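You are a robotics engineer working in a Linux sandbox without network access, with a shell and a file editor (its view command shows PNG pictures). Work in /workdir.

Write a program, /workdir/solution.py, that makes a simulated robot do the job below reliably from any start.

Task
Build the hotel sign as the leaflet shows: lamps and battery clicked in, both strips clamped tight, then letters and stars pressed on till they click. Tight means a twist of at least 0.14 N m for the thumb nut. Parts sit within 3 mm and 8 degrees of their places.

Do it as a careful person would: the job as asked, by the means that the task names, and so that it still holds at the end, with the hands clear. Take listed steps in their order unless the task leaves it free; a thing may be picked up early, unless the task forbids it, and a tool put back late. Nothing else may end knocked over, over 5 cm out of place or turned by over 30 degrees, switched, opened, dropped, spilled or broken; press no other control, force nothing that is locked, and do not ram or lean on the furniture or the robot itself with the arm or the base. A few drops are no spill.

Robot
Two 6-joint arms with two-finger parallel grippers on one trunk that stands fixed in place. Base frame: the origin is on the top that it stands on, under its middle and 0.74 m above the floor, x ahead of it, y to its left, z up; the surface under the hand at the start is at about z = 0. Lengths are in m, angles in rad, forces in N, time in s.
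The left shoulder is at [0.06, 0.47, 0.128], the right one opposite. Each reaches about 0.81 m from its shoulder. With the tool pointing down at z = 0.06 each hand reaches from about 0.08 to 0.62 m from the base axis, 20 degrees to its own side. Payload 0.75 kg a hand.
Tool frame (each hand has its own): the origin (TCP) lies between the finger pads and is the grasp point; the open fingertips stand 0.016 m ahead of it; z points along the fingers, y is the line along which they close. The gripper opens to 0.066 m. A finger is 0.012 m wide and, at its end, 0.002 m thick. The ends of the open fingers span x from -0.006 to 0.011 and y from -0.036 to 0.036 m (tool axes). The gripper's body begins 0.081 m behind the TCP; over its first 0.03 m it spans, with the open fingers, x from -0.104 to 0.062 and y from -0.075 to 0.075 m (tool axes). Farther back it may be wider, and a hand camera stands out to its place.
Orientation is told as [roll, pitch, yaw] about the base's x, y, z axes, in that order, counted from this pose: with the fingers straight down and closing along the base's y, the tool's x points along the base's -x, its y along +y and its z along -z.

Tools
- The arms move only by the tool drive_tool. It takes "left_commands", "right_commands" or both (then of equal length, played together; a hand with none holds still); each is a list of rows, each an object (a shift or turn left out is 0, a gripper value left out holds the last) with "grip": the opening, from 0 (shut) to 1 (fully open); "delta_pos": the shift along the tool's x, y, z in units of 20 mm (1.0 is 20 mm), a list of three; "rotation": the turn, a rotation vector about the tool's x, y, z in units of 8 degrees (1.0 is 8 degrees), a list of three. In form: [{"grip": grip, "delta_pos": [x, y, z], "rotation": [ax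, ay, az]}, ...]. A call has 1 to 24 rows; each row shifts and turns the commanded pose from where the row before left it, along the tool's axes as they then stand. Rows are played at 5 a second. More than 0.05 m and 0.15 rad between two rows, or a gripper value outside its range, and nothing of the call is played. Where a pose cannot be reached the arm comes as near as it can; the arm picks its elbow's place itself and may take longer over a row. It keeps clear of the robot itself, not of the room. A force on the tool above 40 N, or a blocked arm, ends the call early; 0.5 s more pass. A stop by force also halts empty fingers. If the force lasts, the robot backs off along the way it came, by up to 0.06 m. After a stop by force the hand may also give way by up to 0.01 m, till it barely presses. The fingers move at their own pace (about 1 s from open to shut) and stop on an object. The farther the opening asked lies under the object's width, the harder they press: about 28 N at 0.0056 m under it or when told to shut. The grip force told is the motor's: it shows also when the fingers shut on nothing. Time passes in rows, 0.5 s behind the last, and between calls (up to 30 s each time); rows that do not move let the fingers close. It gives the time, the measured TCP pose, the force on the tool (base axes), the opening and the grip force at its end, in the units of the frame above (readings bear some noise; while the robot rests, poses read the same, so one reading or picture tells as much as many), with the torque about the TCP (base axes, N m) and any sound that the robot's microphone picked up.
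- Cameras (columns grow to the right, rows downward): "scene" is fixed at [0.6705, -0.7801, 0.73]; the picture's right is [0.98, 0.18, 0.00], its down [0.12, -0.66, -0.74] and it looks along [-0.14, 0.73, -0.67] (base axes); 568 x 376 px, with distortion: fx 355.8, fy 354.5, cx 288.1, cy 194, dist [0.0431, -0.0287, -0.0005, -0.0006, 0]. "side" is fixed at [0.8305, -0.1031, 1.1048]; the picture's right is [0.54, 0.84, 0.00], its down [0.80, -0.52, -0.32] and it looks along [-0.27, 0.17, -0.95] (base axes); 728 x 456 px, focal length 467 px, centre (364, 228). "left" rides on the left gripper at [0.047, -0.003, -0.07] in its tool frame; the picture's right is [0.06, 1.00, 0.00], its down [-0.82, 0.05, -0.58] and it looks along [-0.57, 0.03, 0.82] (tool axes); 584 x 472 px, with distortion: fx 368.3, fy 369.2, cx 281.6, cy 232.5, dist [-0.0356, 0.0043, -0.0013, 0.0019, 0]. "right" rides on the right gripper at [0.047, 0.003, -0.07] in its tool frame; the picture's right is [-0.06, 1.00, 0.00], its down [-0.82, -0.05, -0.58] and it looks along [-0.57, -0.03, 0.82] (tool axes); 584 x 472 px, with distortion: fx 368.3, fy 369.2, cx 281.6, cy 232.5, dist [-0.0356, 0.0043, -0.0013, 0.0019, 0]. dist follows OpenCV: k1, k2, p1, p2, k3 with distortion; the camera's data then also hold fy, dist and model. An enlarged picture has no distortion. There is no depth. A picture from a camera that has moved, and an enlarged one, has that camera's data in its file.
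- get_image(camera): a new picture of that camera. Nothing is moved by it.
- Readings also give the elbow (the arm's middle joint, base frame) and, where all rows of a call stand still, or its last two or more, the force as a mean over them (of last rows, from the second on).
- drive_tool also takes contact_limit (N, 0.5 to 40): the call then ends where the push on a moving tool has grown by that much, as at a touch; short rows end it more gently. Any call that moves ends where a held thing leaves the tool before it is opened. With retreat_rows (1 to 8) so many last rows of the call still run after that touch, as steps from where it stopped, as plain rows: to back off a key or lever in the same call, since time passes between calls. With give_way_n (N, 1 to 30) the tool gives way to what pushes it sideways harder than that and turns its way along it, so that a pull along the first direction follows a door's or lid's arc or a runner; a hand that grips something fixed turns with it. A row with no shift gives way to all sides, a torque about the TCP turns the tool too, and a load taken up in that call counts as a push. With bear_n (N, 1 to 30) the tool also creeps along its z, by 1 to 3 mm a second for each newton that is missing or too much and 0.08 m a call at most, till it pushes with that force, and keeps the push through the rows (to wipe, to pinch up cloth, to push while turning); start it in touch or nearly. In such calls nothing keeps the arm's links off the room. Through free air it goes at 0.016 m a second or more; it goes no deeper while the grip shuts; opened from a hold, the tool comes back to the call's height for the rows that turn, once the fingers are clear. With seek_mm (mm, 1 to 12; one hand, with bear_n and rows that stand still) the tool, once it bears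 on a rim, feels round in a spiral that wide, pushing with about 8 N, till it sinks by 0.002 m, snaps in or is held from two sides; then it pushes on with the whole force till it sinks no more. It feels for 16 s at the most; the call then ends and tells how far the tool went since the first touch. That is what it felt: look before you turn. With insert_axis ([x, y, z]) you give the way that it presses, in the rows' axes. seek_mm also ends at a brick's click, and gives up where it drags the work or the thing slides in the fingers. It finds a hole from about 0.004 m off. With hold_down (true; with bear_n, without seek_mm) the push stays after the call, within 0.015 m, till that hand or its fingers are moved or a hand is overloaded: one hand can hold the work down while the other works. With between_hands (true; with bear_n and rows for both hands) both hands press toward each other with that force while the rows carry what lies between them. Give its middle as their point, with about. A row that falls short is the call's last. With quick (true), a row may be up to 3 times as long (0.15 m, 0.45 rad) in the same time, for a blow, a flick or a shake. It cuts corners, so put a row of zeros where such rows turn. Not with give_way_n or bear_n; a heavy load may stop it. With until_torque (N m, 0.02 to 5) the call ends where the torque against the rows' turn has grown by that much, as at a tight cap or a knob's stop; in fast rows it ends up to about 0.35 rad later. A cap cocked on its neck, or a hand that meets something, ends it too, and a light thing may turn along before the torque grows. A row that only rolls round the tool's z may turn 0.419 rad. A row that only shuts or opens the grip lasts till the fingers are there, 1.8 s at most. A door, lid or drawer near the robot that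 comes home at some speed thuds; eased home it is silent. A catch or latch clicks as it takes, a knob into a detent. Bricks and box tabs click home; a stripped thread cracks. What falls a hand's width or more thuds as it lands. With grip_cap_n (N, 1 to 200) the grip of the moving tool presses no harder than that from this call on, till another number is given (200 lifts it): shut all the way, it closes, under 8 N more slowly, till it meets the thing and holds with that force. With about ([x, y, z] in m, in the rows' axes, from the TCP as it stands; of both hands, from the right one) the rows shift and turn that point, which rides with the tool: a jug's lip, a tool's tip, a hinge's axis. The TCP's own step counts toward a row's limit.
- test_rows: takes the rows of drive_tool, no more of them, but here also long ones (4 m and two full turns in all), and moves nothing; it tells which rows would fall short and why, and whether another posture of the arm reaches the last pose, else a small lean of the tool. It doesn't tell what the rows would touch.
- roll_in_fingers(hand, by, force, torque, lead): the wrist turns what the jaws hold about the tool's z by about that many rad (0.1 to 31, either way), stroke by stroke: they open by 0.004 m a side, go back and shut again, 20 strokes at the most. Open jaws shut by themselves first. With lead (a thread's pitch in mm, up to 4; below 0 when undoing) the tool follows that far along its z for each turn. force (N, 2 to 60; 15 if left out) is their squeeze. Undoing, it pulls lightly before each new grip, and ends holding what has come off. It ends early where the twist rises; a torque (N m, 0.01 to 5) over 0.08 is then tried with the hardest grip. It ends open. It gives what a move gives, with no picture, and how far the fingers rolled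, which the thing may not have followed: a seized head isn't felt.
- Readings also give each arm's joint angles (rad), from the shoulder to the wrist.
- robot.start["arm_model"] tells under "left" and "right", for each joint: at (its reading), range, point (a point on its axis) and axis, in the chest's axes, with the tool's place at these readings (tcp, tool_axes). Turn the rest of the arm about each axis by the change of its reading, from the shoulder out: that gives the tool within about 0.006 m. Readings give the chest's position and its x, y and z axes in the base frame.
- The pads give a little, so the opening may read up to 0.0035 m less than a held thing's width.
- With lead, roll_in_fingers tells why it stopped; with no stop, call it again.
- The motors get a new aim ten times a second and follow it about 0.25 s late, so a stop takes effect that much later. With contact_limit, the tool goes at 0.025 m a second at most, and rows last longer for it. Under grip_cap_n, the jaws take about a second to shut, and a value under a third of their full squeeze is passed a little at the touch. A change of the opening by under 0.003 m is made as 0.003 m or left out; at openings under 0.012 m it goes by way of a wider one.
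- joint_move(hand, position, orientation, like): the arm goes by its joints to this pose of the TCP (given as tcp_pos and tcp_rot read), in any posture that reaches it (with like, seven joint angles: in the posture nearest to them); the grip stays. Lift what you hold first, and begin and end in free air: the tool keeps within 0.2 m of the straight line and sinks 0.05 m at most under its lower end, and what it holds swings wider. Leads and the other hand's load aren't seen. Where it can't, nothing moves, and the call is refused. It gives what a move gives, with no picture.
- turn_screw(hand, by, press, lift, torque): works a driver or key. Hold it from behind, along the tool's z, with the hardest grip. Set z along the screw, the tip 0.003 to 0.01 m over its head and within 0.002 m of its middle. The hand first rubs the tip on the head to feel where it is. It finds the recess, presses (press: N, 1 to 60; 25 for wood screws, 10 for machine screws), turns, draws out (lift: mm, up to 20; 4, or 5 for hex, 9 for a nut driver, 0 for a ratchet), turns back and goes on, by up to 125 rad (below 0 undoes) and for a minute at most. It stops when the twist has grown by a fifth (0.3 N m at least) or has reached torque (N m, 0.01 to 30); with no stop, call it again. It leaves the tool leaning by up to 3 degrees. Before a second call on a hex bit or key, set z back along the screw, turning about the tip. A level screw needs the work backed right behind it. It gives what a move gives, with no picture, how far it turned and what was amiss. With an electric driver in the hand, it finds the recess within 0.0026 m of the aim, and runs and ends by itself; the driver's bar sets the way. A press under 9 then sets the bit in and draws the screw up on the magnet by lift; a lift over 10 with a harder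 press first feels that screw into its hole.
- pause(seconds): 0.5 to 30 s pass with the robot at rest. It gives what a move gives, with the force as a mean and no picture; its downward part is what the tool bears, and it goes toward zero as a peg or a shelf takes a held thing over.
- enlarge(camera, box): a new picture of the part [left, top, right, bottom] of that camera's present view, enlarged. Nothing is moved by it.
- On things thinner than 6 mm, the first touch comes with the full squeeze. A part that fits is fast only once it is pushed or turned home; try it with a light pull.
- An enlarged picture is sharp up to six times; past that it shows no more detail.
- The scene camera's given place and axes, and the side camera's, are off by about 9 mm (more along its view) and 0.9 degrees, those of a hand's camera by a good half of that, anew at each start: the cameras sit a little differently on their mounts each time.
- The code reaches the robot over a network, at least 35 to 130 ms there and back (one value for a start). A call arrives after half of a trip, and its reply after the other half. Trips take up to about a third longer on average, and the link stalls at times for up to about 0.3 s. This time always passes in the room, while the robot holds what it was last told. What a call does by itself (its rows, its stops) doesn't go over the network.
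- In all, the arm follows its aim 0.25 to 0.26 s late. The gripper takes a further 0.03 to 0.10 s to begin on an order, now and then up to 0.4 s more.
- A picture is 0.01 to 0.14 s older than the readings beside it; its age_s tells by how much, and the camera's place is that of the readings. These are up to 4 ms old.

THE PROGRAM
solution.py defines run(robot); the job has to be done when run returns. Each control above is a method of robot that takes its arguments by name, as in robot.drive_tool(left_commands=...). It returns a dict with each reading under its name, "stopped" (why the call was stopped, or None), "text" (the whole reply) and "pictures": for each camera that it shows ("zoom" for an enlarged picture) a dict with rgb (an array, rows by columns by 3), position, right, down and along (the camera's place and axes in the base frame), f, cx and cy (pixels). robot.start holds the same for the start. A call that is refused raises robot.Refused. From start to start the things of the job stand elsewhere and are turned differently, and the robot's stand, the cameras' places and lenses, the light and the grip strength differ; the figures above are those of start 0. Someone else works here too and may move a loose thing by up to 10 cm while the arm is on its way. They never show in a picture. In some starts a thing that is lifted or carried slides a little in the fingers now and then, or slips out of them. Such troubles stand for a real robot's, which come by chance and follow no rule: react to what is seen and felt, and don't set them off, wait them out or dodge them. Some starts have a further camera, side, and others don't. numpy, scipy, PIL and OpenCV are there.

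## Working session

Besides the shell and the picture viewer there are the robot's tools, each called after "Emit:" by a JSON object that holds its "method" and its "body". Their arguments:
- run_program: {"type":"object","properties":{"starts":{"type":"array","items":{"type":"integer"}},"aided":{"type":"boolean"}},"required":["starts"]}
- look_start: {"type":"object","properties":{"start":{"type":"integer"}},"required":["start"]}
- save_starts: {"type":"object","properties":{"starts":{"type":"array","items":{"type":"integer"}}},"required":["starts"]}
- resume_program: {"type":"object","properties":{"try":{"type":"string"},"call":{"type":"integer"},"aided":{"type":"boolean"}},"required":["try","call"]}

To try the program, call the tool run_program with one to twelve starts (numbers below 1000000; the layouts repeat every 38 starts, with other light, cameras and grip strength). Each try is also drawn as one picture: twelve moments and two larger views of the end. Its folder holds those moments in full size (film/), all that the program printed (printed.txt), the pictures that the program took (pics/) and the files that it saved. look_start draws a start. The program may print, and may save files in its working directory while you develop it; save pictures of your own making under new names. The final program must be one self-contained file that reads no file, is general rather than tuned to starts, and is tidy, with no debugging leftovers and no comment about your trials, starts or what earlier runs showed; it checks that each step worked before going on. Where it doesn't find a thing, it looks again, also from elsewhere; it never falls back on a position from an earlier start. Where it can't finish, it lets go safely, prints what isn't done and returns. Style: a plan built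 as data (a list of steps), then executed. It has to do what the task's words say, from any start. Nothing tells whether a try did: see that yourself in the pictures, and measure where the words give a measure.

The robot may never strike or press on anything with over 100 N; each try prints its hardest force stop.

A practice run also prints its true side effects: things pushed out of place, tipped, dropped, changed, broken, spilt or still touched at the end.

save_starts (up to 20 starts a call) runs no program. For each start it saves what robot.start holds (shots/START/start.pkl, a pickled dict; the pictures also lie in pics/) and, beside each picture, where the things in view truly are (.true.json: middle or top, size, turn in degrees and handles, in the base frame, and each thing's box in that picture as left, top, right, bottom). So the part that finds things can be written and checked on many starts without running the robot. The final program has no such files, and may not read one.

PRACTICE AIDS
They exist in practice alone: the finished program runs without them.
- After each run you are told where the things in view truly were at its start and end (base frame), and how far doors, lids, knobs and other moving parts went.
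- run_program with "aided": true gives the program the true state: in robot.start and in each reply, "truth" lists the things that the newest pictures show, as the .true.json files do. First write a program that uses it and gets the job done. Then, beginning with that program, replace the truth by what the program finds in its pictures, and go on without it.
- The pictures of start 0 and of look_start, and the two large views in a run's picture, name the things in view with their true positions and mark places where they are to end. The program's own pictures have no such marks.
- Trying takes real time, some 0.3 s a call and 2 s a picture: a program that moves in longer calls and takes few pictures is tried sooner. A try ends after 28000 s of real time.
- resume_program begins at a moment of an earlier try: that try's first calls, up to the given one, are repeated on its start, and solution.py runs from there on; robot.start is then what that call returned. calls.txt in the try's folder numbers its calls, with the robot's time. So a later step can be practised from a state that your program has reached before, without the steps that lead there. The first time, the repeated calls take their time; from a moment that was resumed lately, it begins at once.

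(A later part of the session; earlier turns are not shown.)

```bash
cd /workdir && cat src/h_plan.py
```

```text
# ---------------------------------------------------------------- choosing grips and ways

def either_height(*grips):
    return [(x, y, z, way, width, dislike + extra) for x, y, way, width, dislike in grips
            for z, extra in ((5, 0), (7, 0.3))]


# Where the fingertips go (mm), the direction in which they close (degrees), the width, the dislike.
STRIP_GRIPS = [(0, 0, -3, 90, 50, 0), (0, 0, 0.3, 90, 50, 1)]
CASE_GRIPS = [(x, 0, 12, 90, 26, 0) for x in (-105, -55, 0, 55, 105)] \
    + [(x, y, 13, 0, 21, 0.3) for x in (-131.5, 131.5) for y in (-ROW, ROW)]
GRIPS = {
    "lamp": either_height((0, 0, 90, 18, 0), (0, 0, 0, 42, 0.2)),
    "battery": either_height((0, 0, 90, 28, 0), (0, 0, 0, 56, 0.3)),
    "letter strip": STRIP_GRIPS,
    "star strip": STRIP_GRIPS,
    "bar": [(0, 0, -2.5, 0, 20, 0), (0, 0, -0.5, 0, 20, 0.4), (0, 0, 1.5, 0, 20, 0.8)],
    "nut": [(0, 0, 4, way, 22, 0) for way in range(0, 180, 30)],
    "H": either_height((0, 0, 0, 34, 0), (-12, 0, 90, 40, 2), (12, 0, 90, 40, 2)),
    "O": either_height((0, 0, 0, 34, 0), (0, 0, 90, 40, 0.1)),
    "T": either_height((0, 0, 90, 40, 0), (0, 0, 0, 10, 0.2)),
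    "E": either_height((-10, 0, 90, 40, 0), (-2.5, 0, 0, 29, 0.6)),
    "L": either_height((-11, 0, 90, 40, 0), (-12, 2, 0, 10, 0.2)),
    "star": [(3 * math.cos(way * DEG), 3 * math.sin(way * DEG), z, way, 32, dislike)
             for way in range(90, 450, 72) for z, dislike in ((3.5, 0), (5, 0.4))],
}
LAID = RAILED + ("nut",)
LEANS = np.array([0, 8, 15, 22, 28, 33, 37, 40, 43, 46, 55, 62, 70])
WOBBLES = np.array([(4, 3), (4, -3), (-4, 3), (-4, -3)]) * DEG
RELAY, DRAG = 1.5, 2.0
STRIDE, FOOTING = 0.015, 0.13
OUTLINE = Shape(14).mark(box(-142, 142, -61, 61), 15, ANY).solid(box(0, 1, 0, 1), 0).done().point
SPIN, NUT_GRIP = np.arange(-2.8, 2.81, 0.2), 7.5 * MM


def holds_of(grips, most=46):
    """Frames of the tool on a thing, with the width and the dislike of each."""
    x, y, z, way, width, dislike = np.array(grips, float).T
    leans = LEANS[LEANS <= most] * DEG
    k, flip, lean = every(np.arange(len(x)), (-90, 90), np.r_[-leans[1:], leans])
    T = tool_at(stack(x[k], y[k], z[k] + 4 * np.abs(np.sin(lean))) * MM, (way[k] + flip) * DEG, lean)
    return shifted(T, T[:, :3, 2] * (3.5 * MM, 3.5 * MM, 0)), width[k] * MM, dislike[k]


def firmness(kind, holds, slack=0.0):
    """How little these holds are liked for setting a thing in; infinite where they aren't a proper grip."""
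    x, y, z, way, _, dislike = np.array(GRIPS[kind], float).T
    pad = apply(holds, [TIP - UP * 3.5 * MM])[:, 0] / MM
    closing = np.c_[np.cos(way * DEG), np.sin(way * DEG), 0 * way]
    if kind == "nut":
        square, aside = np.abs(holds[:, 2:3, 1]) < 0.1, np.linalg.norm(pad[:, :2], axis=1, keepdims=True) + 0 * x
    else:
        square = np.abs(holds[:, :3, 1] @ closing.T) > math.cos((7 + slack) * DEG)
        aside = np.abs((pad[:, :1] - x) * closing[:, 1] - (pad[:, 1:2] - y) * closing[:, 0])
    along, higher = aside < 5.5 + slack + 8 * (kind in RAILED), np.abs(pad[:, 2:] - 3.2 - z)
    return np.where(square & along & (higher < 3.2 + slack / 2 + 2.3 * (kind in LAID)), dislike, np.inf).min(1)


def sticking_out(holds):
    """How far the fingertips stand out below a thing with each of these holds."""
    return np.maximum(-apply(holds, np.array(FINGER[:2]) * MM)[..., 2].min(-1), 0)


def turns_of(kind):
    fold = SYMMETRY.get(kind, 1)
    return flat(0, 0, 0, np.arange(fold) * TURN / fold)


def rocks_of(shape, angle):
    """Ways to set a thing down on an edge, tilted by this angle, from where it falls flat by itself."""
    rocks = frame(np.array([turn(a) for turn in (rx, ry) for a in (-angle, angle)]))
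    rocks = rocks[np.ptp(apply(rocks, shape.point)[..., 2], axis=1) < shape.top + 0.025][:4 if angle else 1]
    return shifted(rocks, -apply(rocks, shape.point)[..., 2:].min(1) * UP)


def onto(base, step):
    """Poses in the plane, as x, y and yaw, that lie at these steps from a base."""
    c, s = np.cos(base[..., 2]), np.sin(base[..., 2])
    return base + stack(c * step[..., 0] - s * step[..., 1], s * step[..., 0] + c * step[..., 1], step[..., 2])


def drags_of(grips):
    """Where the case goes, step by step, when it is dragged by each grip in each direction. The grip
    can't twist it against its friction, so it is given the turn that it takes by itself."""
    x, y = np.array(grips)[:, None, :2].transpose(2, 0, 1) * MM
    dx, dy = STRIDE * np.cos(np.arange(16) * TURN / 16), STRIDE * np.sin(np.arange(16) * TURN / 16)
    turn = (x * dy - y * dx) / (FOOTING ** 2 + x ** 2 + y ** 2)
    poses = [np.zeros(turn.shape + (3,))]
    for _ in range(15):
        poses.append(onto(poses[-1], onto(stack(x + dx, y + dy, turn), stack(-x, -y, 0.0))))
    return np.stack(poses[1:], 2)


def apart(A, B):
    """How far the ends of the case lie from each other in these two poses."""
    ends = np.array([(-END, 0, 0), (END, 0, 0)]) * MM
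    return np.linalg.norm(apply(A, ends) - apply(B, ends), axis=-1).max(-1)


def beside(cases, point):
    """How far a point lies from the outline of the case in each of these poses."""
    local = ((point - cases[..., None, :3, 3]) @ cases[..., :3, :2])[..., 0, :]
    return np.linalg.norm(np.maximum(np.abs(local) - SHAPES["case"].high, 0), axis=-1)


def longest_run(good):
    edges = np.flatnonzero(np.diff(np.r_[0, good, 0])).reshape(-1, 2)
    return slice(*max(edges, key=np.ptp, default=(0, 0)))


def reach(hand, T, opening, relief, height=CLEAR):
    """How awkward it is to come down to these poses of the tool."""
    lean = np.arccos(np.clip(-T[..., 2, 2], -1, 1)) / (30 * DEG)
    cost = relief.cost(hand, T, opening) + lean ** 2 * np.where(T[..., 2, 0] < 0, 0.7, 0.35)
    cost += 2 * np.abs(T[..., 2, 1])
    reached = np.isfinite(cost)
    cost[reached] += 0.3 * relief.cost(hand, above(T[reached], height), OPEN)
    return cost


class Ease:
    """A table of how awkward it is for a hand to grip at each place, for each direction in which the
    fingers close, and to turn a nut there. Only the leaflet counts as being in the way."""

    CORNER, CELL, FINE, WORST = np.array([0.225, -0.5]), 0.025, 4, 9.0

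    def __init__(self, hand, leaflets):
        x, y, way, lean = np.meshgrid(np.arange(22), np.arange(41), np.arange(24) * 15 * DEG,
                                      np.array([0, -15, 15, -28, 28, -37, 35]) * DEG, indexing="ij", sparse=True)
        relief, R = Relief(leaflets), tool_at((0, 0, 0), way + TURN / 4, lean)
        tips = stack(x, y, 0) * self.CELL + np.r_[self.CORNER, 0.025]
        cost = np.array([reach(hand, shifted(R[0], row), 45 * MM, relief) for row in tips])
        upright = cost[..., 0]
        share = np.isfinite(upright).mean(-1)
        spin = np.where(share > 0.33, 2 * upright.min(-1) + 2 * (1 - share), np.inf)
        cost = cost.min(-1).reshape(22, 41, 2, 12).min(2)
        table = np.minimum(np.dstack([cost, cost.min(-1), spin]), self.WORST).astype(np.float32)
        self.table = ndimage.zoom(table, [((n - 1) * self.FINE + 1) / n for n in (22, 41)] + [1], order=1)

    def at(self, xy, column):
        i, j = np.moveaxis(np.rint((xy[..., :2] - self.CORNER) * (self.FINE / self.CELL)).astype(int), -1, 0)
        inside = (i >= 0) & (i < self.table.shape[0]) & (j >= 0) & (j < self.table.shape[1])
        return np.where(inside, self.table[i * inside, j * inside, column], self.WORST)

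    def grip(self, xy, way=None):
        return self.at(xy, 12 if way is None else np.rint(way / (15 * DEG)).astype(int) % 12)

    def spin(self, xy):
        return self.at(xy, 13)


class Planner(Scout):
    """Weighs grips, places to put a thing down on its way, and places for the case."""

    def __init__(self, robot):
        super().__init__(robot)
        self.ease, self.failed = {}, []

    def look_round(self):
        self.survey()
        self.ease = {hand: Ease(hand, self.world.of("leaflet")) for hand in self.hands}

    def on_case(self, point):
        return beside(self.case.pose, point) == 0

    def picks(self, hand, thing):
        """Poses of the tool for taking a thing, with their openings, widths and costs."""
        toppled = tilt_of(thing.pose) > TOPPLED
        holds, width, dislike = holds_of(GRIPS[thing.kind], 70 if toppled else 46)
        ways = [(thing.pose, 15 * MM, 0), (thing.pose, 7 * MM, 0.5)]
        if not toppled and thing.kind not in RAILED:
            upright = flat(*thing.middle[:2], thing.pose[2, 3], yaw_of(thing.pose))
            nearer = unit((hand.shoulder - thing.middle) * (1, 1, 0)) * MM
            ways += [(shifted(upright, short * nearer) @ flat(0, 0, 0, twist * DEG), 22 * MM, 0.6 + abs(twist) / 15 + short / 4)
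                     for twist in (-30, -15, 0, 15, 30) for short in (0, 7)]
        T = np.concatenate([pose @ holds for pose, _, _ in ways])
        opening = np.concatenate([np.minimum(width + extra, OPEN) for _, extra, _ in ways])
        cost = np.concatenate([0.3 * dislike + extra for _, _, extra in ways])
        P = apply(thing.pose, thing.shape.point)
        sunk = np.clip(np.percentile(self.world.ground().height(P) - P[:, 2], 95), 0, 3 * MM)
        cost += reach(hand, shifted(T, UP * sunk), opening, self.world.relief(thing), 0.04 if toppled else CLEAR)
        for failed in self.failed:
            near = np.linalg.norm(T[:, :3, 3] - failed[:3, 3], axis=1) < 0.03
            cost += 0.7 * near * (np.einsum("nij,ij", T[:, :3, :3], failed[:3, :3]) > 1 + 2 * math.cos(18 * DEG))
        good = np.isfinite(cost)
        return T[good], opening[good], np.tile(width, len(ways))[good], cost[good]

    def seating(self, hand, kind, holds, width, seat, relief):
        """Costs of setting a thing in with these holds, for each way round that it fits. Holds that are
        only planned come out a little otherwise, and a low camera is bad for pressing."""
        cost = np.tile(firmness(kind, holds), (len(turns_of(kind)), 1))
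        firm = np.isfinite(cost[0])
        lift = UP * (sticking_out(holds[firm])[:, None] + 2 * MM) * (kind in LAID)
        T = shifted(seat @ turns_of(kind)[:, None] @ holds[firm], lift)
        opening = np.broadcast_to(width[firm] + 4 * MM, T.shape[:2])
        extra = 2 * reach(hand, T, opening, relief) + 12 * np.minimum(T[..., 2, 0], 0) ** 2 * (kind not in LAID)
        good = np.isfinite(extra)
        for yaw, lean in WOBBLES if len(holds) > 1 else ():
            near = frame(rz(yaw) @ T[good, :3, :3] @ ry(lean), T[good, :3, 3] - UP * MM)
            extra[good] += 0.8 * np.isinf(relief.cost(hand, near, opening[good]))
        cost[:, firm] += extra
        return cost

    def spots(self, radius, *without):
        """Level places within the working area that have this much room round them."""
        relief = self.world.relief(*without)
        height = relief.maps[0] * np.float32(relief.STEP)
        even = cv2.morphologyEx(height, cv2.MORPH_GRADIENT, np.ones((3, 3))) < 1.5 * MM
        room = cv2.distanceTransform((even & (height < 9 * MM)).astype(np.uint8), cv2.DIST_L2, 3) * MM
        P = stack(*every(np.arange(0.30, 0.62, 0.0125), np.arange(-0.42, 0.43, 0.0125)), 0)
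        j, i = np.round((P[:, :2] - relief.corner) / MM).astype(int).T
        P[:, 2] = height[i, j]
        good = (room[i, j] > radius + 6 * MM) & (relief.from_leaflet(P) > radius + 0.02)
        return P[good], 20 * np.maximum(radius + 0.03 - room[i, j][good], 0)

    def footing(self, thing, poses, relief):
        """Those of these poses at which a thing would stand firmly, each raised to what bears it there."""
        shape = thing.shape
        P = stack(*every(*(np.arange(a + MM, b, 2.25 * MM) for a, b in zip(shape.low, shape.high))), 0.0)
        P = P[shape.height_at(P) > 0]
        P = P[::1 + len(P) // 400]
        z = relief.height(apply(poses, P), 2).max(1)
        borne = relief.height(apply(poses, P)) > z[:, None] - MM
        span = np.where(borne[..., None], (P - P.mean(0))[:, :2] @ ring(0, 0, 1, 8).T, 0).max(1)
        return shifted(poses, z[:, None] * UP)[span.min(1) > 6 * MM]

    def rests(self, giver, thing, seat):
        """Poses in which a hand may put a thing down, on the table or on the case, and what it costs
        to go on from each to the seat."""
        kind, relief, chosen = thing.kind, self.world.relief(thing), []
        places, tight = self.spots(min(norm(thing.shape.high), 0.032), thing)
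        for taker in self.hands:
            for k in np.argsort(self.ease[giver].grip(places) + self.ease[taker].grip(places) + tight):
                if len(chosen) < (7 if taker is self.left else 12) and all(norm(places[k, :2] - c) > 0.03 for c in chosen):
                    chosen.append(places[k, :2])
        k, yaw = every(np.arange(len(chosen)), np.arange(18) * 20 * DEG)
        low = self.footing(thing, flat(*np.reshape(chosen, (-1, 2))[k].T, 0, yaw), relief)
        x, y, yaw = every(np.arange(-108, 109, 9) * MM, np.array([-ROW, 0, ROW]) * MM, np.arange(12) * 30 * DEG)
        high = self.footing(thing, self.case.pose @ flat(x, y, 0, yaw), relief)
        high = high[np.abs(high[:, 2, 3] / MM - RIM - STRIP / 2) < STRIP]
        high = high[np.argsort(sum(ease.grip(high[:, :3, 3]) for ease in self.ease.values()))[:90]]
        poses = np.concatenate([low[low[:, 2, 3] < 9 * MM], high])
        holds, width, _ = holds_of(GRIPS[kind], 40)
        sort = holds[:, 2, 0].round(2) + 3 * (sticking_out(holds) > 0)
        cost = np.full(len(poses), np.inf if seat is not None else 0.0)
        for hand in self.hands if seat is not None else ():
            last = self.seating(hand, kind, holds, width, seat, relief).min(0)
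            best = [i for like in np.unique(sort) for i in np.argsort(np.where(sort == like, last, np.inf))[:2]
                    if sort[i] == like and np.isfinite(last[i])]
            take = reach(hand, poses[:, None] @ holds[best], np.minimum(width[best] + 15 * MM, OPEN), relief)
            cost = np.minimum(cost, (take + last[best]).min(1, initial=np.inf))
        poses, cost = poses[np.isfinite(cost)], cost[np.isfinite(cost)]
        return poses, cost + RELAY + (1 if seat is not None else 3) * (poses[:, 2, 3] > 9 * MM)

    def onward(self, hand, thing, holds, width, before, seat, reluctance=0.0):
        """The best way on with one of these holds: its cost, the hold's index, the pose to bring the
        thing to, and the turn in its seat, which is None if that pose is only a rest."""
        relief, best = self.world.relief(thing), (np.inf, None, None, None)
        if seat is not None and len(holds):
            cost = before + self.seating(hand, thing.kind, holds, width, seat, relief)
            turn, k = np.unravel_index(cost.argmin(), cost.shape)
            if np.isfinite(cost.min()):
                best = cost.min(), k, seat @ turns_of(thing.kind)[turn], turns_of(thing.kind)[turn]
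        if len(holds) and best[0] > before.min() + RELAY + 0.5 + reluctance:
            rests, after = self.rests(hand, thing, seat)
            some = np.argsort(before)[:60]
            for angle in (0, 12, 25):
                rocks = rocks_of(thing.shape, angle * DEG)
                poses = shifted((rests[:, None] @ rocks).reshape(-1, 1, 4, 4), sticking_out(holds[some])[:, None] * UP)
                cost = reach(hand, poses @ holds[some], np.minimum(width[some] + 10 * MM, OPEN), relief)
                cost += before[some] + np.repeat(after, len(rocks))[:, None] + reluctance + angle / 10
                if cost.min(initial=np.inf) < best[0]:
                    rest, k = np.unravel_index(cost.argmin(), cost.shape)
                    best = cost.min(), some[k], poses[rest, k], None
                if np.isfinite(best[0]):
                    break
        return best

    def route(self, thing, seat):
        """The best start for bringing a thing to its seat: hand, pose of the tool and opening."""
        best = np.inf, (None, None, None)
        for hand in sorted(self.hands, key=lambda h: norm(h.shoulder - thing.middle)):
            T, opening, width, cost = self.picks(hand, thing)
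            cost += 0.1 * np.abs(hand.ik(T) - hand.q).max(1, initial=0)
            if cost.min(initial=np.inf) < best[0]:
                total, k, _, _ = self.onward(hand, thing, inv(thing.pose) @ T, width, cost, seat)
                if total < best[0]:
                    best = total, (hand, T[k], opening[k])
        return best[1]

    def spindle(self, hand, seat, relief):
        """Joint angles that turn the upright tool about a nut, as far as it is free to, and their cost."""
        q = np.tile(hand.ik(frame(DOWN, seat[:3, 3] + UP * (TIP[2] + NUT_GRIP))), (len(SPIN), 1))
        q[:, 5] = SPIN
        cost = relief.cost(hand, hand.fk(q), 34 * MM)
        run = longest_run(np.isfinite(cost))
        if run.stop - run.start < 8 or norm(hand.fk(q[0])[:2, 3] - seat[:2, 3]) > MM:
            return q[:0], np.inf
        return q[run], 2 * cost[run].mean() + 2 * (1 - len(cost[run]) / len(SPIN))

    # the case

    def case_grips(self):
        strips = [(x, seat[1, 3] / MM, RIM + 0.5, 90, 50, 0) for kind, seat in self.world.built
                  if kind in RAILED[:2] for x in (-95, -45, 0, 45, 95)]
        return strips or CASE_GRIPS

    def crowding(self, relief, xy, yaw):
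        """How close the case comes to other things at these places: 0 with room round it, 40 and more touching."""
        P = apply(flat(xy[..., 0], xy[..., 1], 0, yaw), OUTLINE)
        gap = relief.from_leaflet(P).min(-1)
        hits = [(relief.height(P, margin) > MM).any(-1) | (gap < 0.012 + MARGINS[margin] * MM) for margin in (1, 3, 5)]
        outside = (P[..., 0].min(-1) < 0.26) | (xy[..., 0] > 0.62) | (np.abs(P[..., 1]).max(-1) > 0.4)
        return 40 * hits[0] + 6 * (hits[1] | outside) + 0.5 * hits[2]

    def labour(self, jobs, xy, yaw):
        """How hard it is to set these parts in with the case at each of these places."""
        places, tight = self.spots(0.027, self.case)
        shared = np.min([sum(self.ease[hand].grip(places, way * DEG) for hand in self.hands)
                         for way in range(0, 180, 15)], 0) + tight
        cases, relay = flat(xy[..., 0], xy[..., 1], 0, yaw), RELAY + 1 + sum(ease.grip(xy) for ease in self.ease.values())
        for k in np.argsort(shared)[:200:3]:
            relay = np.where(beside(cases, places[k]) < 0.06, relay, np.minimum(relay, RELAY + shared[k]))
        total = 0
        for kind, seat in jobs:
            point, passing = (cases @ seat[:, 3])[..., :2], relay + 5 * (kind in RAILED[:2]) + (kind == "bar")
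            far = {hand: np.mean([ease.grip(t.middle) > 4 for t in self.world.of(kind)] or 0) for hand, ease in self.ease.items()}
            ways = {way: dislike for _, _, _, way, _, dislike in sorted(GRIPS[kind], key=lambda g: -g[5])}
            total += np.min([2 * self.ease[hand].grip(point, yaw + way * DEG) + dislike + passing * far[hand]
                             for hand in self.hands for way, dislike in ways.items()], 0)
            if kind == "nut":
                total += 2 * np.min([self.ease[hand].spin(point) for hand in self.hands], 0)
            for thing in self.world.of(kind):
                if tilt_of(thing.pose) > TOPPLED and not self.on_case(thing.middle):
                    total += 60 * np.maximum(0.09 - beside(cases, thing.middle), 0)
        return total

    def case_moves(self, jobs, later, shunned):
        """Drags of the case that lead, in a few of them, to where these jobs are easier, best first.
        The jobs of later on count too, as the case is easier to shift than to turn."""
        relief, here, grips = self.world.relief(self.case), self.case.pose, self.case_grips()
        size, cell = np.array([45, 45, 48]), np.array([0.0125, 0.0125, TURN / 48])
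        start = np.r_[here[:2, 3], yaw_of(here)]
        grid = start + (stack(*np.indices(size)) - size // 2) * cell
        toll = np.array([self.crowding(relief, row[..., :2], row[..., 2]) for row in grid])
        free, goal = toll < (1 if (toll < 1).sum() > 300 else 7), np.full(size, np.inf)
        free[tuple(size // 2)] = True
        near = ndimage.maximum_filter(free, 3, mode="wrap")
        for some in [jobs] + later:
            labour = np.full(size, 200.0)
            labour[near] = self.labour(some, grid[near][:, :2], grid[near][:, 2])
            labour = np.where(free, ndimage.uniform_filter(labour, 3, mode="wrap"), 200)
            goal = np.where(free, labour, np.inf) if some is jobs else goal + np.minimum(
                labour, np.minimum(labour.min((0, 1)) + 2 * DRAG, labour.min() + 6 * DRAG))
        for pose in shunned:
            goal += 30 * (apart(flat(grid[..., 0], grid[..., 1], 0, grid[..., 2]), pose) < 0.035)
        slips, points, ways = drags_of(grips), np.array(grips)[:, None, None, :2] * MM, np.array(grips)[:, 3, None, None] * DEG
        states, spent, first, best = start[None], np.zeros(1), None, {}
        for _ in range(4):
            ends = onto(states[:, None, None, None], slips)
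            index = np.rint((ends - start) / cell).astype(int) + size // 2
            index = np.ravel_multi_index(np.moveaxis(index, -1, 0), size, mode=("clip", "clip", "wrap"))
            tips = onto(ends, np.concatenate([points, ways[..., None]], -1))
            awkward = np.min([np.maximum.accumulate(self.ease[hand].grip(tips, tips[..., 2]), -1) for hand in self.hands], 0)
            cost = DRAG + awkward * np.where(awkward > 4, 5, 0.7) + np.cumsum(0.03 + 0.05 * toll.ravel()[index], -1)
            cost = (spent[:, None, None, None] + cost).reshape(len(states), -1)
            first = np.arange(cost.size)[None] if first is None else np.broadcast_to(first[:, None], cost.shape)
            cost, first, index, ends = cost.ravel(), first.ravel(), index.ravel(), ends.reshape(-1, 3)
            total = cost + goal.ravel()[index]
            for k in np.argsort(total)[:3000]:
                best[first[k]] = min(total[k], best.get(first[k], np.inf))
            order = np.flatnonzero(np.isfinite(total))
            if not len(order):
                break
            order = order[np.argsort(cost[order])]
            coarse = np.ravel_multi_index(np.array(np.unravel_index(index[order], size)) // 2, size)
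            order = order[np.unique(coarse, return_index=True)[1]]
            order = order[np.argsort(cost[order] + 0.15 * goal.ravel()[index[order]])[:250]]
            states, spent, first = ends[order], cost[order], first[order]
        for action in sorted(best, key=best.get)[:80]:
            grip, way, last = np.unravel_index(action, slips.shape[:3])
            yield best[action] - goal[tuple(size // 2)], grips[grip], onto(start, slips[grip, way, :last + 1])

    def case_drag(self, jobs, later, shunned, gain):
        """The best drag that a hand can really make: hand, hold, width and the poses of the case; or None."""
        relief = self.world.relief(self.case)
        for loss, grip, path in self.case_moves(jobs, later, shunned):
            if -loss < gain:
                break
            crowding = self.crowding(relief, path[:, :2], path[:, 2])
            if crowding[2:].max(initial=0) < 40 and crowding[-1] <= max(crowding[0], 6.5):
                holds, width, _ = holds_of([grip], 40)
                poses, opening, options = flat(path[:, 0], path[:, 1], 0, path[:, 2]), min(width[0] + 12 * MM, OPEN), []
                for hand in self.hands:
                    cost = reach(hand, self.case.pose @ holds, opening, self.world.relief())
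                    for k in np.flatnonzero(np.isfinite(cost)):
                        T = poses @ holds[k]
                        if np.abs(np.diff(hand.ik(T), axis=0)).max(initial=0) < 1:
                            options.append((cost[k] + reach(hand, T, opening, relief).max(), hand, holds[k]))
                cost, hand, hold = min(options, key=lambda option: option[0], default=(np.inf, None, None))
                if np.isfinite(cost):
                    return hand, hold, width[0], poses
        return None
```

View /workdir/runs/030_start27/film.png

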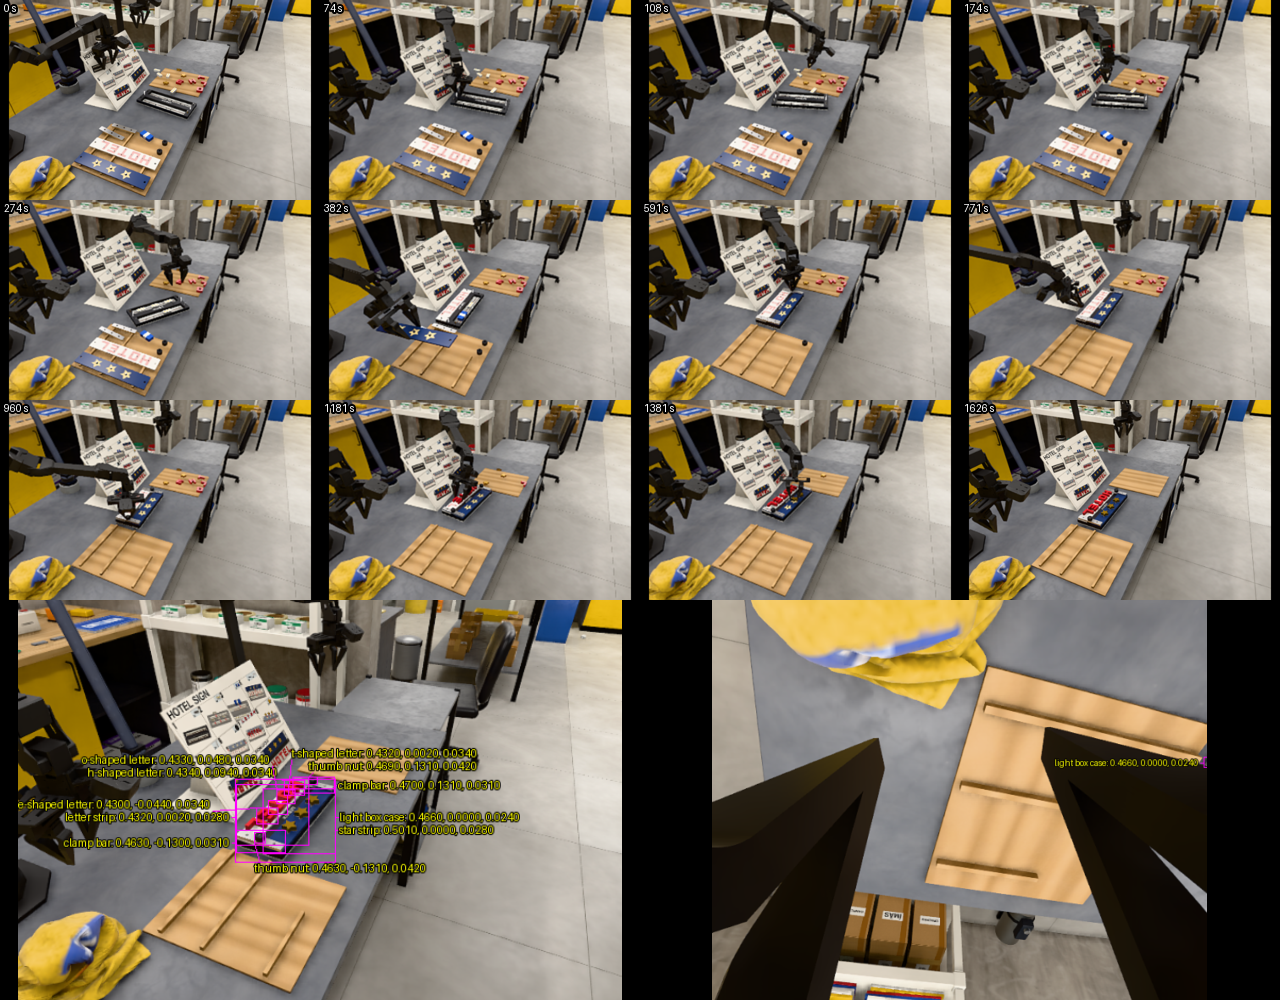

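```bash
cd /workdir && cp -r src src_v11 && cat src/a_math.py src/e_hand.py
```

```text
import math
from collections import Counter, namedtuple
from functools import partial

import numpy as np
import cv2
from scipy import ndimage
from scipy.spatial.transform import Rotation

cv2.setNumThreads(1)

MM = 0.001
DEG = math.pi / 180
TURN = 2 * math.pi
UP = np.array([0.0, 0.0, 1.0])
DOWN = np.diag([-1.0, 1.0, -1.0])


# ---------------------------------------------------------------- frames

def about(axis, angle):
    R, i, j = np.zeros(np.shape(angle) + (3, 3)), (axis + 1) % 3, (axis + 2) % 3
    c, s = np.cos(angle), np.sin(angle)
    R[..., axis, axis], R[..., i, i], R[..., j, j], R[..., j, i], R[..., i, j] = 1, c, c, s, -s
    return R


rx, ry, rz = (partial(about, axis) for axis in range(3))


def rexp(v):
    return cv2.Rodrigues(np.array(v, float))[0]


def rlog(R):
    return Rotation.from_matrix(R).as_rotvec()


def stack(*parts):
    return np.stack(np.broadcast_arrays(*parts), -1)


def every(*values):
    """All combinations of these values, as one flat array for each."""
    return [a.ravel() for a in np.meshgrid(*values, indexing="ij")]


def frame(R=np.eye(3), p=(0, 0, 0)):
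    T = np.zeros(np.broadcast_shapes(R.shape[:-2], np.shape(p)[:-1]) + (4, 4))
    T[..., :3, :3], T[..., :3, 3], T[..., 3, 3] = R, p, 1
    return T


def flat(x, y, z=0.0, yaw=0.0):
    return frame(rz(yaw), stack(x, y, z))


def inv(T):
    R = np.swapaxes(T[..., :3, :3], -1, -2)
    return frame(R, -(R @ T[..., :3, 3:])[..., 0])


def apply(T, P):
    if T.ndim == 2:
        return np.asarray(P, float) @ T[:3, :3].T + T[:3, 3]
    return np.asarray(P, float) @ np.swapaxes(T[..., :3, :3], -1, -2) + T[..., None, :3, 3]


def shifted(T, d):
    return frame(T[..., :3, :3], T[..., :3, 3] + d)


def nudge(d):
    return frame(rexp(d[3:]), d[:3])


def offset(A, B):
    """Shift and turn that lead from frame A to frame B, in A's axes."""
    D = inv(A) @ B
    return np.r_[D[:3, 3], rlog(D[:3, :3])]


def norm(v):
    return float(np.linalg.norm(v))


def unit(v):
    return v / np.maximum(np.linalg.norm(v, axis=-1, keepdims=True), 1e-12)


def wrap(a, period=TURN):
    return (a + period / 2) % period - period / 2


def yaw_of(T):
    return math.atan2(T[1, 0] - T[0, 1], T[0, 0] + T[1, 1])


def tilt_of(T):
    return math.acos(np.clip(T[2, 2], -1, 1))


def spread(shift, turn):
    """Covariance of a pose from its shifts in mm and its turns in degrees."""
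    return np.diag(np.r_[np.ones(3) * shift * MM, np.ones(3) * turn * DEG] ** 2)


def skew(v):
    return np.array([[0, -v[2], v[1]], [v[2], 0, -v[0]], [-v[1], v[0], 0]])


def carry(cov, T):
    """Covariance of a frame that is fixed at T in the frame whose covariance is cov."""
    Rt = T[:3, :3].T
    J = np.block([[Rt, -Rt @ skew(T[:3, 3])], [np.zeros((3, 3)), Rt]])
    return J @ cov @ J.T



# ---------------------------------------------------------------- arms

OPEN, CLEAR = 66 * MM, 0.075
JOINTS = [0, 1, 3, 4, 5, 6]
LOW = np.array([-3.0, -1.0, 0.16, -3.0, 0.25, -3.0])
HIGH = np.array([3.0, 1.39, 2.5, 3.0, 2.17, 3.0])
STRETCHED = 0.52  # With the elbow straighter than this, small steps up or down come out as leaps.
STIFFNESS, FRICTION = np.array([80.0, 230, 400, 25, 100, 8]), 8.0
CREEP = np.array([[0, 0, -4.7, 0, 0.5, 0], [0, 0, 6.1, 2.2, 3.5, 2.8], [0, 0, -1.3, -1.0, -0.9, -1.2]]) * 0.001
SLACK = np.array([[-2, -45, -10, -2, -4, -3], [2, -6, 2, 2, 4, 3]]) * 0.001


def tool_at(tip, yaw, lean=0.0):
    """The tool's frame with the fingertips at tip; a lean above 0 swings the camera overhead."""
    R = rz(yaw) @ DOWN @ ry(lean)
    return frame(R, np.asarray(tip, float) - R @ TIP)


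def above(T, height):
    """The tool drawn back from T: straight up at first, then along its fingers."""
    return shifted(T, UP * height - max(height - 0.03, 0) * T[..., :3, 2] * (1, 1, 0))


def hovering(T, point):
    """The tool drawn back from T to the height for travelling, with this point still in its camera's view."""
    T = above(T, CLEAR)
    ahead, way = max(apply(inv(T), point)[0] - 0.01, 0), T[:3, 0] * (1, 1, 0)
    return shifted(T, ahead * way / (way @ way))


def gripper_points():
    """Points on the shut gripper, the finger that each rides on, and the margin that it stands for."""
    rows = []
    for z in (15.5, 11, 6, 0, -7, -15, -25, -38, -52, -66):
        back = 15.5 - z
        for x in np.linspace(-1.1 - 0.34 * back, 9.2 + 0.2 * back, 3):
            rows += [(x, k * (2.2 + 0.39 * back), z, k, (back > 12) + 2 * (back > 35)) for k in (-1, 1)]
    rows += [(x, 0, 15.5, k, 0) for x in (-1.1, 9.2) for k in (-1, 1)]
    rows += [(x, y, -81, 0, 4) for x in np.linspace(-104, 62, 8) for y in np.linspace(-75, 75, 7)]
    rows += [(x, y, -58, 0, 3) for x in (40, 52, 64) for y in (-22, -8, 8, 22)]
    rows = np.array(rows)
    return rows[:, :3] * MM, rows[:, 3:4], rows[:, 4].astype(int)


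GRIPPER = gripper_points()


class Hand:
    """An arm. q is what its joints read, aim what they were told, and error what has to be
    added to q to give the tool's true pose; lag is how far they stay behind going down and up."""

    def __init__(self, robot, name):
        self.robot, self.name = robot, name
        model, picture = robot.start["arm_model"][name], robot.start["pictures"][name]
        point, chest = np.array(model["point"]), UP * robot.start["chest position"][2]
        self.shoulder = point[1] + chest
        self.links = norm(point[3] - point[1]), norm(point[5] - point[3]), norm(model["tcp"] - point[5])
        q = self.ik(frame(np.array(model["tool_axes"]).T, model["tcp"] + chest))
        self.zero = q - np.array(model["at"])[JOINTS] * self.signs(q, model)
        self.sign = self.signs(q, model)
        self.heard = ""
        self.read(robot.start)
        self.aim, self.way, self.synced = self.q.copy(), np.zeros(6), False
        self.lag = SLACK.copy()
        self.error, self.side = np.zeros(6), np.sign(self.shoulder[1])
        self.load, self.hold, self.held, self.support, self.parked = None, None, 0.0, 0.0, False
        self.mount = self.find_mount(picture)

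    def signs(self, q, model):
        axes = self.jacobian(q)[3:].T @ self.fk(q)[:3, :3].T
        return np.sign((axes * np.array(model["axis"])[JOINTS]).sum(1))

    def find_mount(self, picture):
        """The camera's true place on the gripper, from where the fingers show in its picture."""
        told = inv(self.tcp) @ View.told(picture)
        view = View(picture, told)
        view.rgb = 16 * np.sqrt(np.maximum(view.rgb, 0))
        fit = view.track(finger_shape(self.width / MM), np.eye(4), carry(spread(6, 0.35), inv(told)))
        return inv(fit.pose) @ told

    def read(self, reply):
        name = self.name
        self.reply = reply
        turn = Rotation.from_euler("xyz", reply[name + "_tcp_rot"]).as_matrix()
        self.tcp = frame(turn @ DOWN, reply[name + "_tcp_pos"])
        self.q = self.zero + self.sign * np.array(reply[name + "_joint angles"])[JOINTS]
        self.width = reply[name + "_width"]
        self.force = np.array(reply.get(name + "_mean force", reply[name + "_force"]))
        self.torque = reply[name + "_moment"][2]
        self.heard += reply.get("heard", "")

    # kinematics

    def ik(self, T, bent=0.0):
        a, b, c = self.links
        x, y, z = np.moveaxis(T[..., :3, 3] - c * T[..., :3, 2] - self.shoulder, -1, 0)
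        waist, out = np.arctan2(y, x), np.hypot(x, y)
        elbow = np.arccos(np.clip((out ** 2 + z ** 2 - a * a - b * b) / (2 * a * b), -1, math.cos(bent)))
        shoulder = np.arctan2(out, z) - np.arctan2(b * np.sin(elbow), a + b * np.cos(elbow))
        M = ry(-shoulder - elbow) @ rz(-waist) @ T[..., :3, :3]
        return stack(waist, shoulder, elbow, np.arctan2(M[..., 1, 2], M[..., 0, 2]),
                     np.arccos(np.clip(M[..., 2, 2], -1, 1)), np.arctan2(M[..., 2, 1], -M[..., 2, 0]))

    def fk(self, q):
        a, b, c = self.links
        q = np.moveaxis(q, -1, 0)
        upper = rz(q[0]) @ ry(q[1])
        fore = upper @ ry(q[2])
        R = fore @ rz(q[3]) @ ry(q[4]) @ rz(q[5])
        return frame(R, self.shoulder + a * upper[..., 2] + b * fore[..., 2] + c * R[..., 2])

    def spheres(self, q):
        """Middles and radii of spheres that enclose the arm's links."""
        upper = rz(q[..., 0]) @ ry(q[..., 1])
        elbow = self.shoulder + self.links[0] * upper[..., 2]
        knee = self.shoulder + 0.3 * (upper @ ry(-math.atan2(0.06, 0.3)))[..., 2]
        wrist = elbow + self.links[1] * (upper @ ry(q[..., 2]))[..., 2]
        tool = self.fk(q)
        chain = ((self.shoulder, knee, np.linspace(0.4, 1, 11), 0.034), (knee, elbow, (0.5, 1), 0.05),
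                 (elbow, wrist, (0.08, 0.16), 0.045), (elbow, wrist, np.linspace(0.25, 1, 10), 0.036),
                 (wrist, tool[..., :3, 3], (0.15, 0.3, 0.45), 0.04))
        middles = [a + t * (b - a) for a, b, steps, _ in chain for t in steps]
        return np.stack(middles, -2), np.array([r for _, _, steps, r in chain for _ in steps])

    def jacobian(self, q):
        T = self.fk(q)
        return np.array([offset(T, moved) / 1e-5 for moved in self.fk(q + 1e-5 * np.eye(6))]).T

    def joints_for(self, T):
        return np.clip(self.ik(T, LOW[2] + self.error[2]) - self.error, LOW, HIGH)

    def strain(self, T):
        """How badly a pose suits the arm: 0 at ease, about 1 nearly stretched, infinite out of reach."""
        exact = self.ik(T)
        q = exact - self.error
        room = np.minimum(np.minimum(q - LOW, HIGH - q).min(-1), exact[..., 2] - 0.15)
        cost = 3 * np.maximum(0.9 - exact[..., 2], 0) ** 2 + 6 * np.maximum(STRETCHED - exact[..., 2], 0)
        return np.where(room > 0, cost + 8 * np.maximum(0.12 - room, 0), np.inf)

    @property
    def pose(self):
        return self.fk(self.q + self.error)

    @property
    def tip(self):
        return apply(self.pose, TIP)

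    # moving

    def jump(self, q):
        """Go by the joints; this also sets anew what they were told. Left to itself, the arm may take
        a roundabout way when the wrist has far to roll, so then it is led."""
        if abs(q[5] - self.aim[5]) > 2.8 and self.play([q])["stopped"]:
            return self.reply
        T, way = self.fk(q), np.where(q == self.aim, self.way, np.sign(q - self.aim))
        reading = np.zeros(7)
        reading[JOINTS] = (q - self.zero) * self.sign
        turn = Rotation.from_matrix(T[:3, :3] @ DOWN).as_euler("xyz")
        try:
            self.read(self.robot.joint_move(hand=self.name, position=T[:3, 3].tolist(),
                                            orientation=turn.tolist(), like=reading.tolist()))
        except self.robot.Refused:
            return self.play([q])
        self.aim, self.way, self.synced = q.copy(), way, not self.reply["stopped"]
        return self.reply

    def play(self, aims, grip=None, **options):
        """Send the joints through these aims, in as many rows as that takes."""
        rows, last = [], self.aim
        for aim in aims:
            most = 0.4 if np.array_equal(aim[:5], last[:5]) else 0.13
            for count in range(1, 200):
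                poses = self.fk(np.linspace(last, aim, count + 1))
                steps = np.array(list(map(offset, poses, poses[1:])))
                if (np.linalg.norm(steps.reshape(-1, 2, 3), axis=2) < (0.04, most)).all() \
                        and np.abs(aim - last).max() < 0.4 * count:
                    break
            for step in steps:
                step = (step / np.repeat([0.02, 8 * DEG], 3)).round(6).tolist()
                rows.append({"delta_pos": step[:3], "rotation": step[3:]})
                if grip is not None:
                    rows[-1]["grip"] = float(np.clip(grip / OPEN, 0, 1))
            self.way = np.where(np.abs(aim - last) > 0.0005, np.sign(aim - last), self.way)
            last = aim
        self.aim = np.array(last)
        for i in range(0, len(rows), 24):
            self.read(self.robot.drive_tool(**{self.name + "_commands": rows[i:i + 24]}, **options))
            if self.reply["stopped"]:
                self.aim, self.synced = self.q + self.lag.mean(0), False
                break
        return self.reply

    def glide(self, *poses, step=0.03, grip=None, **options):
        """Move the tool along straight lines through these poses, making up for the joints' friction."""
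        before, path = self.q, [self.q]
        for start, end in zip((self.pose,) + poses, poses):
            d = offset(start, end)
            count = math.ceil(max(norm(d[:3]) / step, norm(d[3:]) / 0.1) - 1e-6)
            path += [self.joints_for(start @ nudge(d * (i + 1) / count)) for i in range(count)]
        aims, lag = [], self.aim - self.q
        for a, b in zip(path, path[1:]):
            lag = np.where(np.abs(b - a) * len(path) < 0.001, lag, np.where(b > a, self.lag[1], self.lag[0]))
            aims.append(b + lag)
        reply = self.play(aims, grip, **options)
        moved = self.q[1] - before[1]
        if self.synced and not options and abs(moved) > 0.003 and moved * (path[-1] - path[-2])[1] > 0:
            way = int(moved > 0)
            self.lag[way, 1] += 0.5 * np.clip(self.aim[1] - self.q[1] - self.lag[way, 1], -0.008, 0.008)
        return reply

    def levers(self, point):
        """How each joint shifts a point that rides with the tool, and turns the tool (base axes)."""
        J, T = self.jacobian(self.q + self.error), self.pose
        turn = T[:3, :3] @ J[3:]
        return np.vstack([T[:3, :3] @ J[:3] - skew(point - T[:3, 3]) @ turn, turn])

    def inch(self, point, shift, turn=0.0):
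        """Shift a point that rides with the tool and turn the tool about the upright, by the wrist and,
        for height, the elbow: waist and shoulder stick too much for small steps, so they are left at rest."""
        ways = [0, 1, 2, 5] if abs(shift[2]) > 2 * MM else [0, 1, 5]
        step, lag = np.zeros(6), self.aim - self.q
        step[-len(ways):] = np.linalg.solve(self.levers(point)[ways, -len(ways):], np.r_[shift, 0, 0, turn][ways])
        lag = np.where(np.abs(step) > 0.001, CREEP[0] + CREEP[1] * np.sign(step) + CREEP[2] * self.way + 0.37 * lag, lag)
        aim = self.q + step + np.r_[self.lag.mean(0)[:2], lag[2:]]
        return self.play([aim, aim])

    def sink(self, point, depth):
        """Lower a point that rides with the tool by the shoulder alone; so it keeps to one arc, whatever it meets."""
        step, aims = -depth / self.levers(point)[2, 1], np.tile(self.aim, (3, 1))
        aims[:, 1] = self.q[1] + self.lag[int(step > 0), 1] + (0, step, step)
        return self.play(aims)

    def rub(self, wrist):
        """Send the wrist's first two joints through these angles while the shoulder bears down lightly."""
        aims = np.tile(self.aim, (len(wrist), 1))
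        aims[:, 1], aims[:, 3:5] = self.q[1] + self.lag[1, 1] + 0.009, wrist
        return self.play(aims)

    def bear(self, point, force, turn):
        """Tell the joints what it takes to meet this force at a point that rides with the tool, and to turn
        the tool about that point. A part of the force goes into the big joints' friction and spares the wrist."""
        J, share = self.levers(point), np.repeat([1, max(1 - FRICTION / norm(force), 0)], 3)
        aim = self.q + self.lag.mean(0) + np.linalg.solve(J, np.r_[0, 0, 0, turn]) - J[:3].T @ force * share / STIFFNESS
        count = math.ceil(norm(offset(self.fk(self.aim), self.fk(aim))[:3]) / 0.01)
        return self.play(list(np.linspace(self.aim, aim, count + 1)[1:]) + [aim] * 3)

    def roll(self, angle, point, **options):
        """Turn the last joint to this angle; the wrist keeps this point of the tool in its place."""
        aims = np.tile(self.aim, (2 + int(abs(angle - self.aim[5]) / 0.125), 1))
        aims[:, 5] = np.linspace(self.aim[5], angle, len(aims))
        swing = apply(self.fk(aims), [point])[:, 0] - apply(self.fk(self.aim), point)
        aims[:, 3:5] -= np.linalg.solve(self.levers(apply(self.pose, point))[:2, 3:5], swing.T[:2]).T
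        return self.play(list(aims[1:]) + [aims[-1]] * 2, **options)

    def grip(self, opening, **options):
        return self.play([self.aim], opening, **options)

    def spread(self):
        if self.width < OPEN - 4 * MM:
            self.grip(OPEN)

    def look(self):
        reply = self.robot.get_image(camera=self.name)
        self.heard += reply.get("heard", "")
        view = View(reply["pictures"][self.name], self.pose @ self.mount)
        front, back, heel, ridge = np.array(FINGER) + (0, self.width / MM / 2, 0)
        outline = np.array([ridge + (ridge - front) * 0.6, front, back, heel + (heel - back) * 0.5])
        for k in (-1, 1):
            uv, side = view.pixels(outline * (MM, k * MM, MM), self.pose), view.c[0] + k * 2000
            cv2.fillPoly(view.free, [np.round(np.vstack([uv, (side, 2000), (side, uv[0, 1])])).astype(np.int32)], 0)
        view.free = cv2.erode(view.free, np.ones((5, 5)))
        return view


class Calibration:
    """Learns the errors of both arms' joints from their views of the case, which lies level."""

    def __init__(self, hands):
        self.state, self.doubt, self.known = np.zeros(15), np.zeros((15, 15)), False
        self.part = {hand: slice(6 * i, 6 * i + 6) for i, hand in enumerate(hands)}
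        self.last = {hand: hand.q for hand in hands}
        for hand, own in self.part.items():
            hand.error = self.state[own]
            J = hand.jacobian(hand.ik(tool_at((0.42, 0.55 * hand.shoulder[1], 0.05), 0)))[:3]
            self.doubt[own, own] = np.linalg.inv(np.eye(6) / (3 * DEG) ** 2 + J.T @ J / (6 * MM) ** 2)

    def learn(self, hand, view, fit, moved):
        """Take in one fit of the case, set the view's camera right and return the case's pose."""
        seen, own = inv(view.camera) @ fit.pose, self.part[hand]
        self.doubt[own, own] += np.eye(6) * (0.0008 + 0.004 * norm(hand.q - self.last[hand])) ** 2
        self.doubt[12:, 12:] += np.diag(moved * np.array([MM, MM, DEG / 3])) ** 2
        self.last[hand], noise = hand.q, 6 * fit.cov + spread(0.3, 0.15)

        def miss(x):
            return offset(hand.fk(hand.q + x[own]) @ hand.mount @ seen, flat(x[12], x[13], 0, x[14]))

        for fresh in (not self.known, True):
            start, doubt = self.state.copy(), self.doubt.copy()
            if fresh:
                start[12:], doubt[12:], doubt[:, 12:] = np.r_[fit.pose[:2, 3], yaw_of(fit.pose)], 0, 0
                doubt[12:, 12:] = np.diag([0.1, 0.1, 1.0]) ** 2
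            x = start
            for _ in range(3):
                r = miss(x)
                H = np.array([(miss(x + 1e-5 * e) - r) / 1e-5 for e in np.eye(15)]).T
                r = r + H @ (start - x)
                S = np.linalg.inv(H @ doubt @ H.T + noise)
                x = start - doubt @ H.T @ S @ r
            if r @ S @ r < 25:
                self.state[:], self.doubt, self.known = x, doubt - doubt @ H.T @ S @ H @ doubt, True
                break
        view.camera = hand.pose @ hand.mount
        return view.camera @ seen

    def unsure(self, hand, T):
        """Covariance of the pose T of a thing at rest as this hand's camera will find it."""
        J, own = hand.jacobian(hand.q + hand.error), self.part[hand]
        return carry(J @ self.doubt[own, own] @ J.T, inv(hand.pose) @ T)
```

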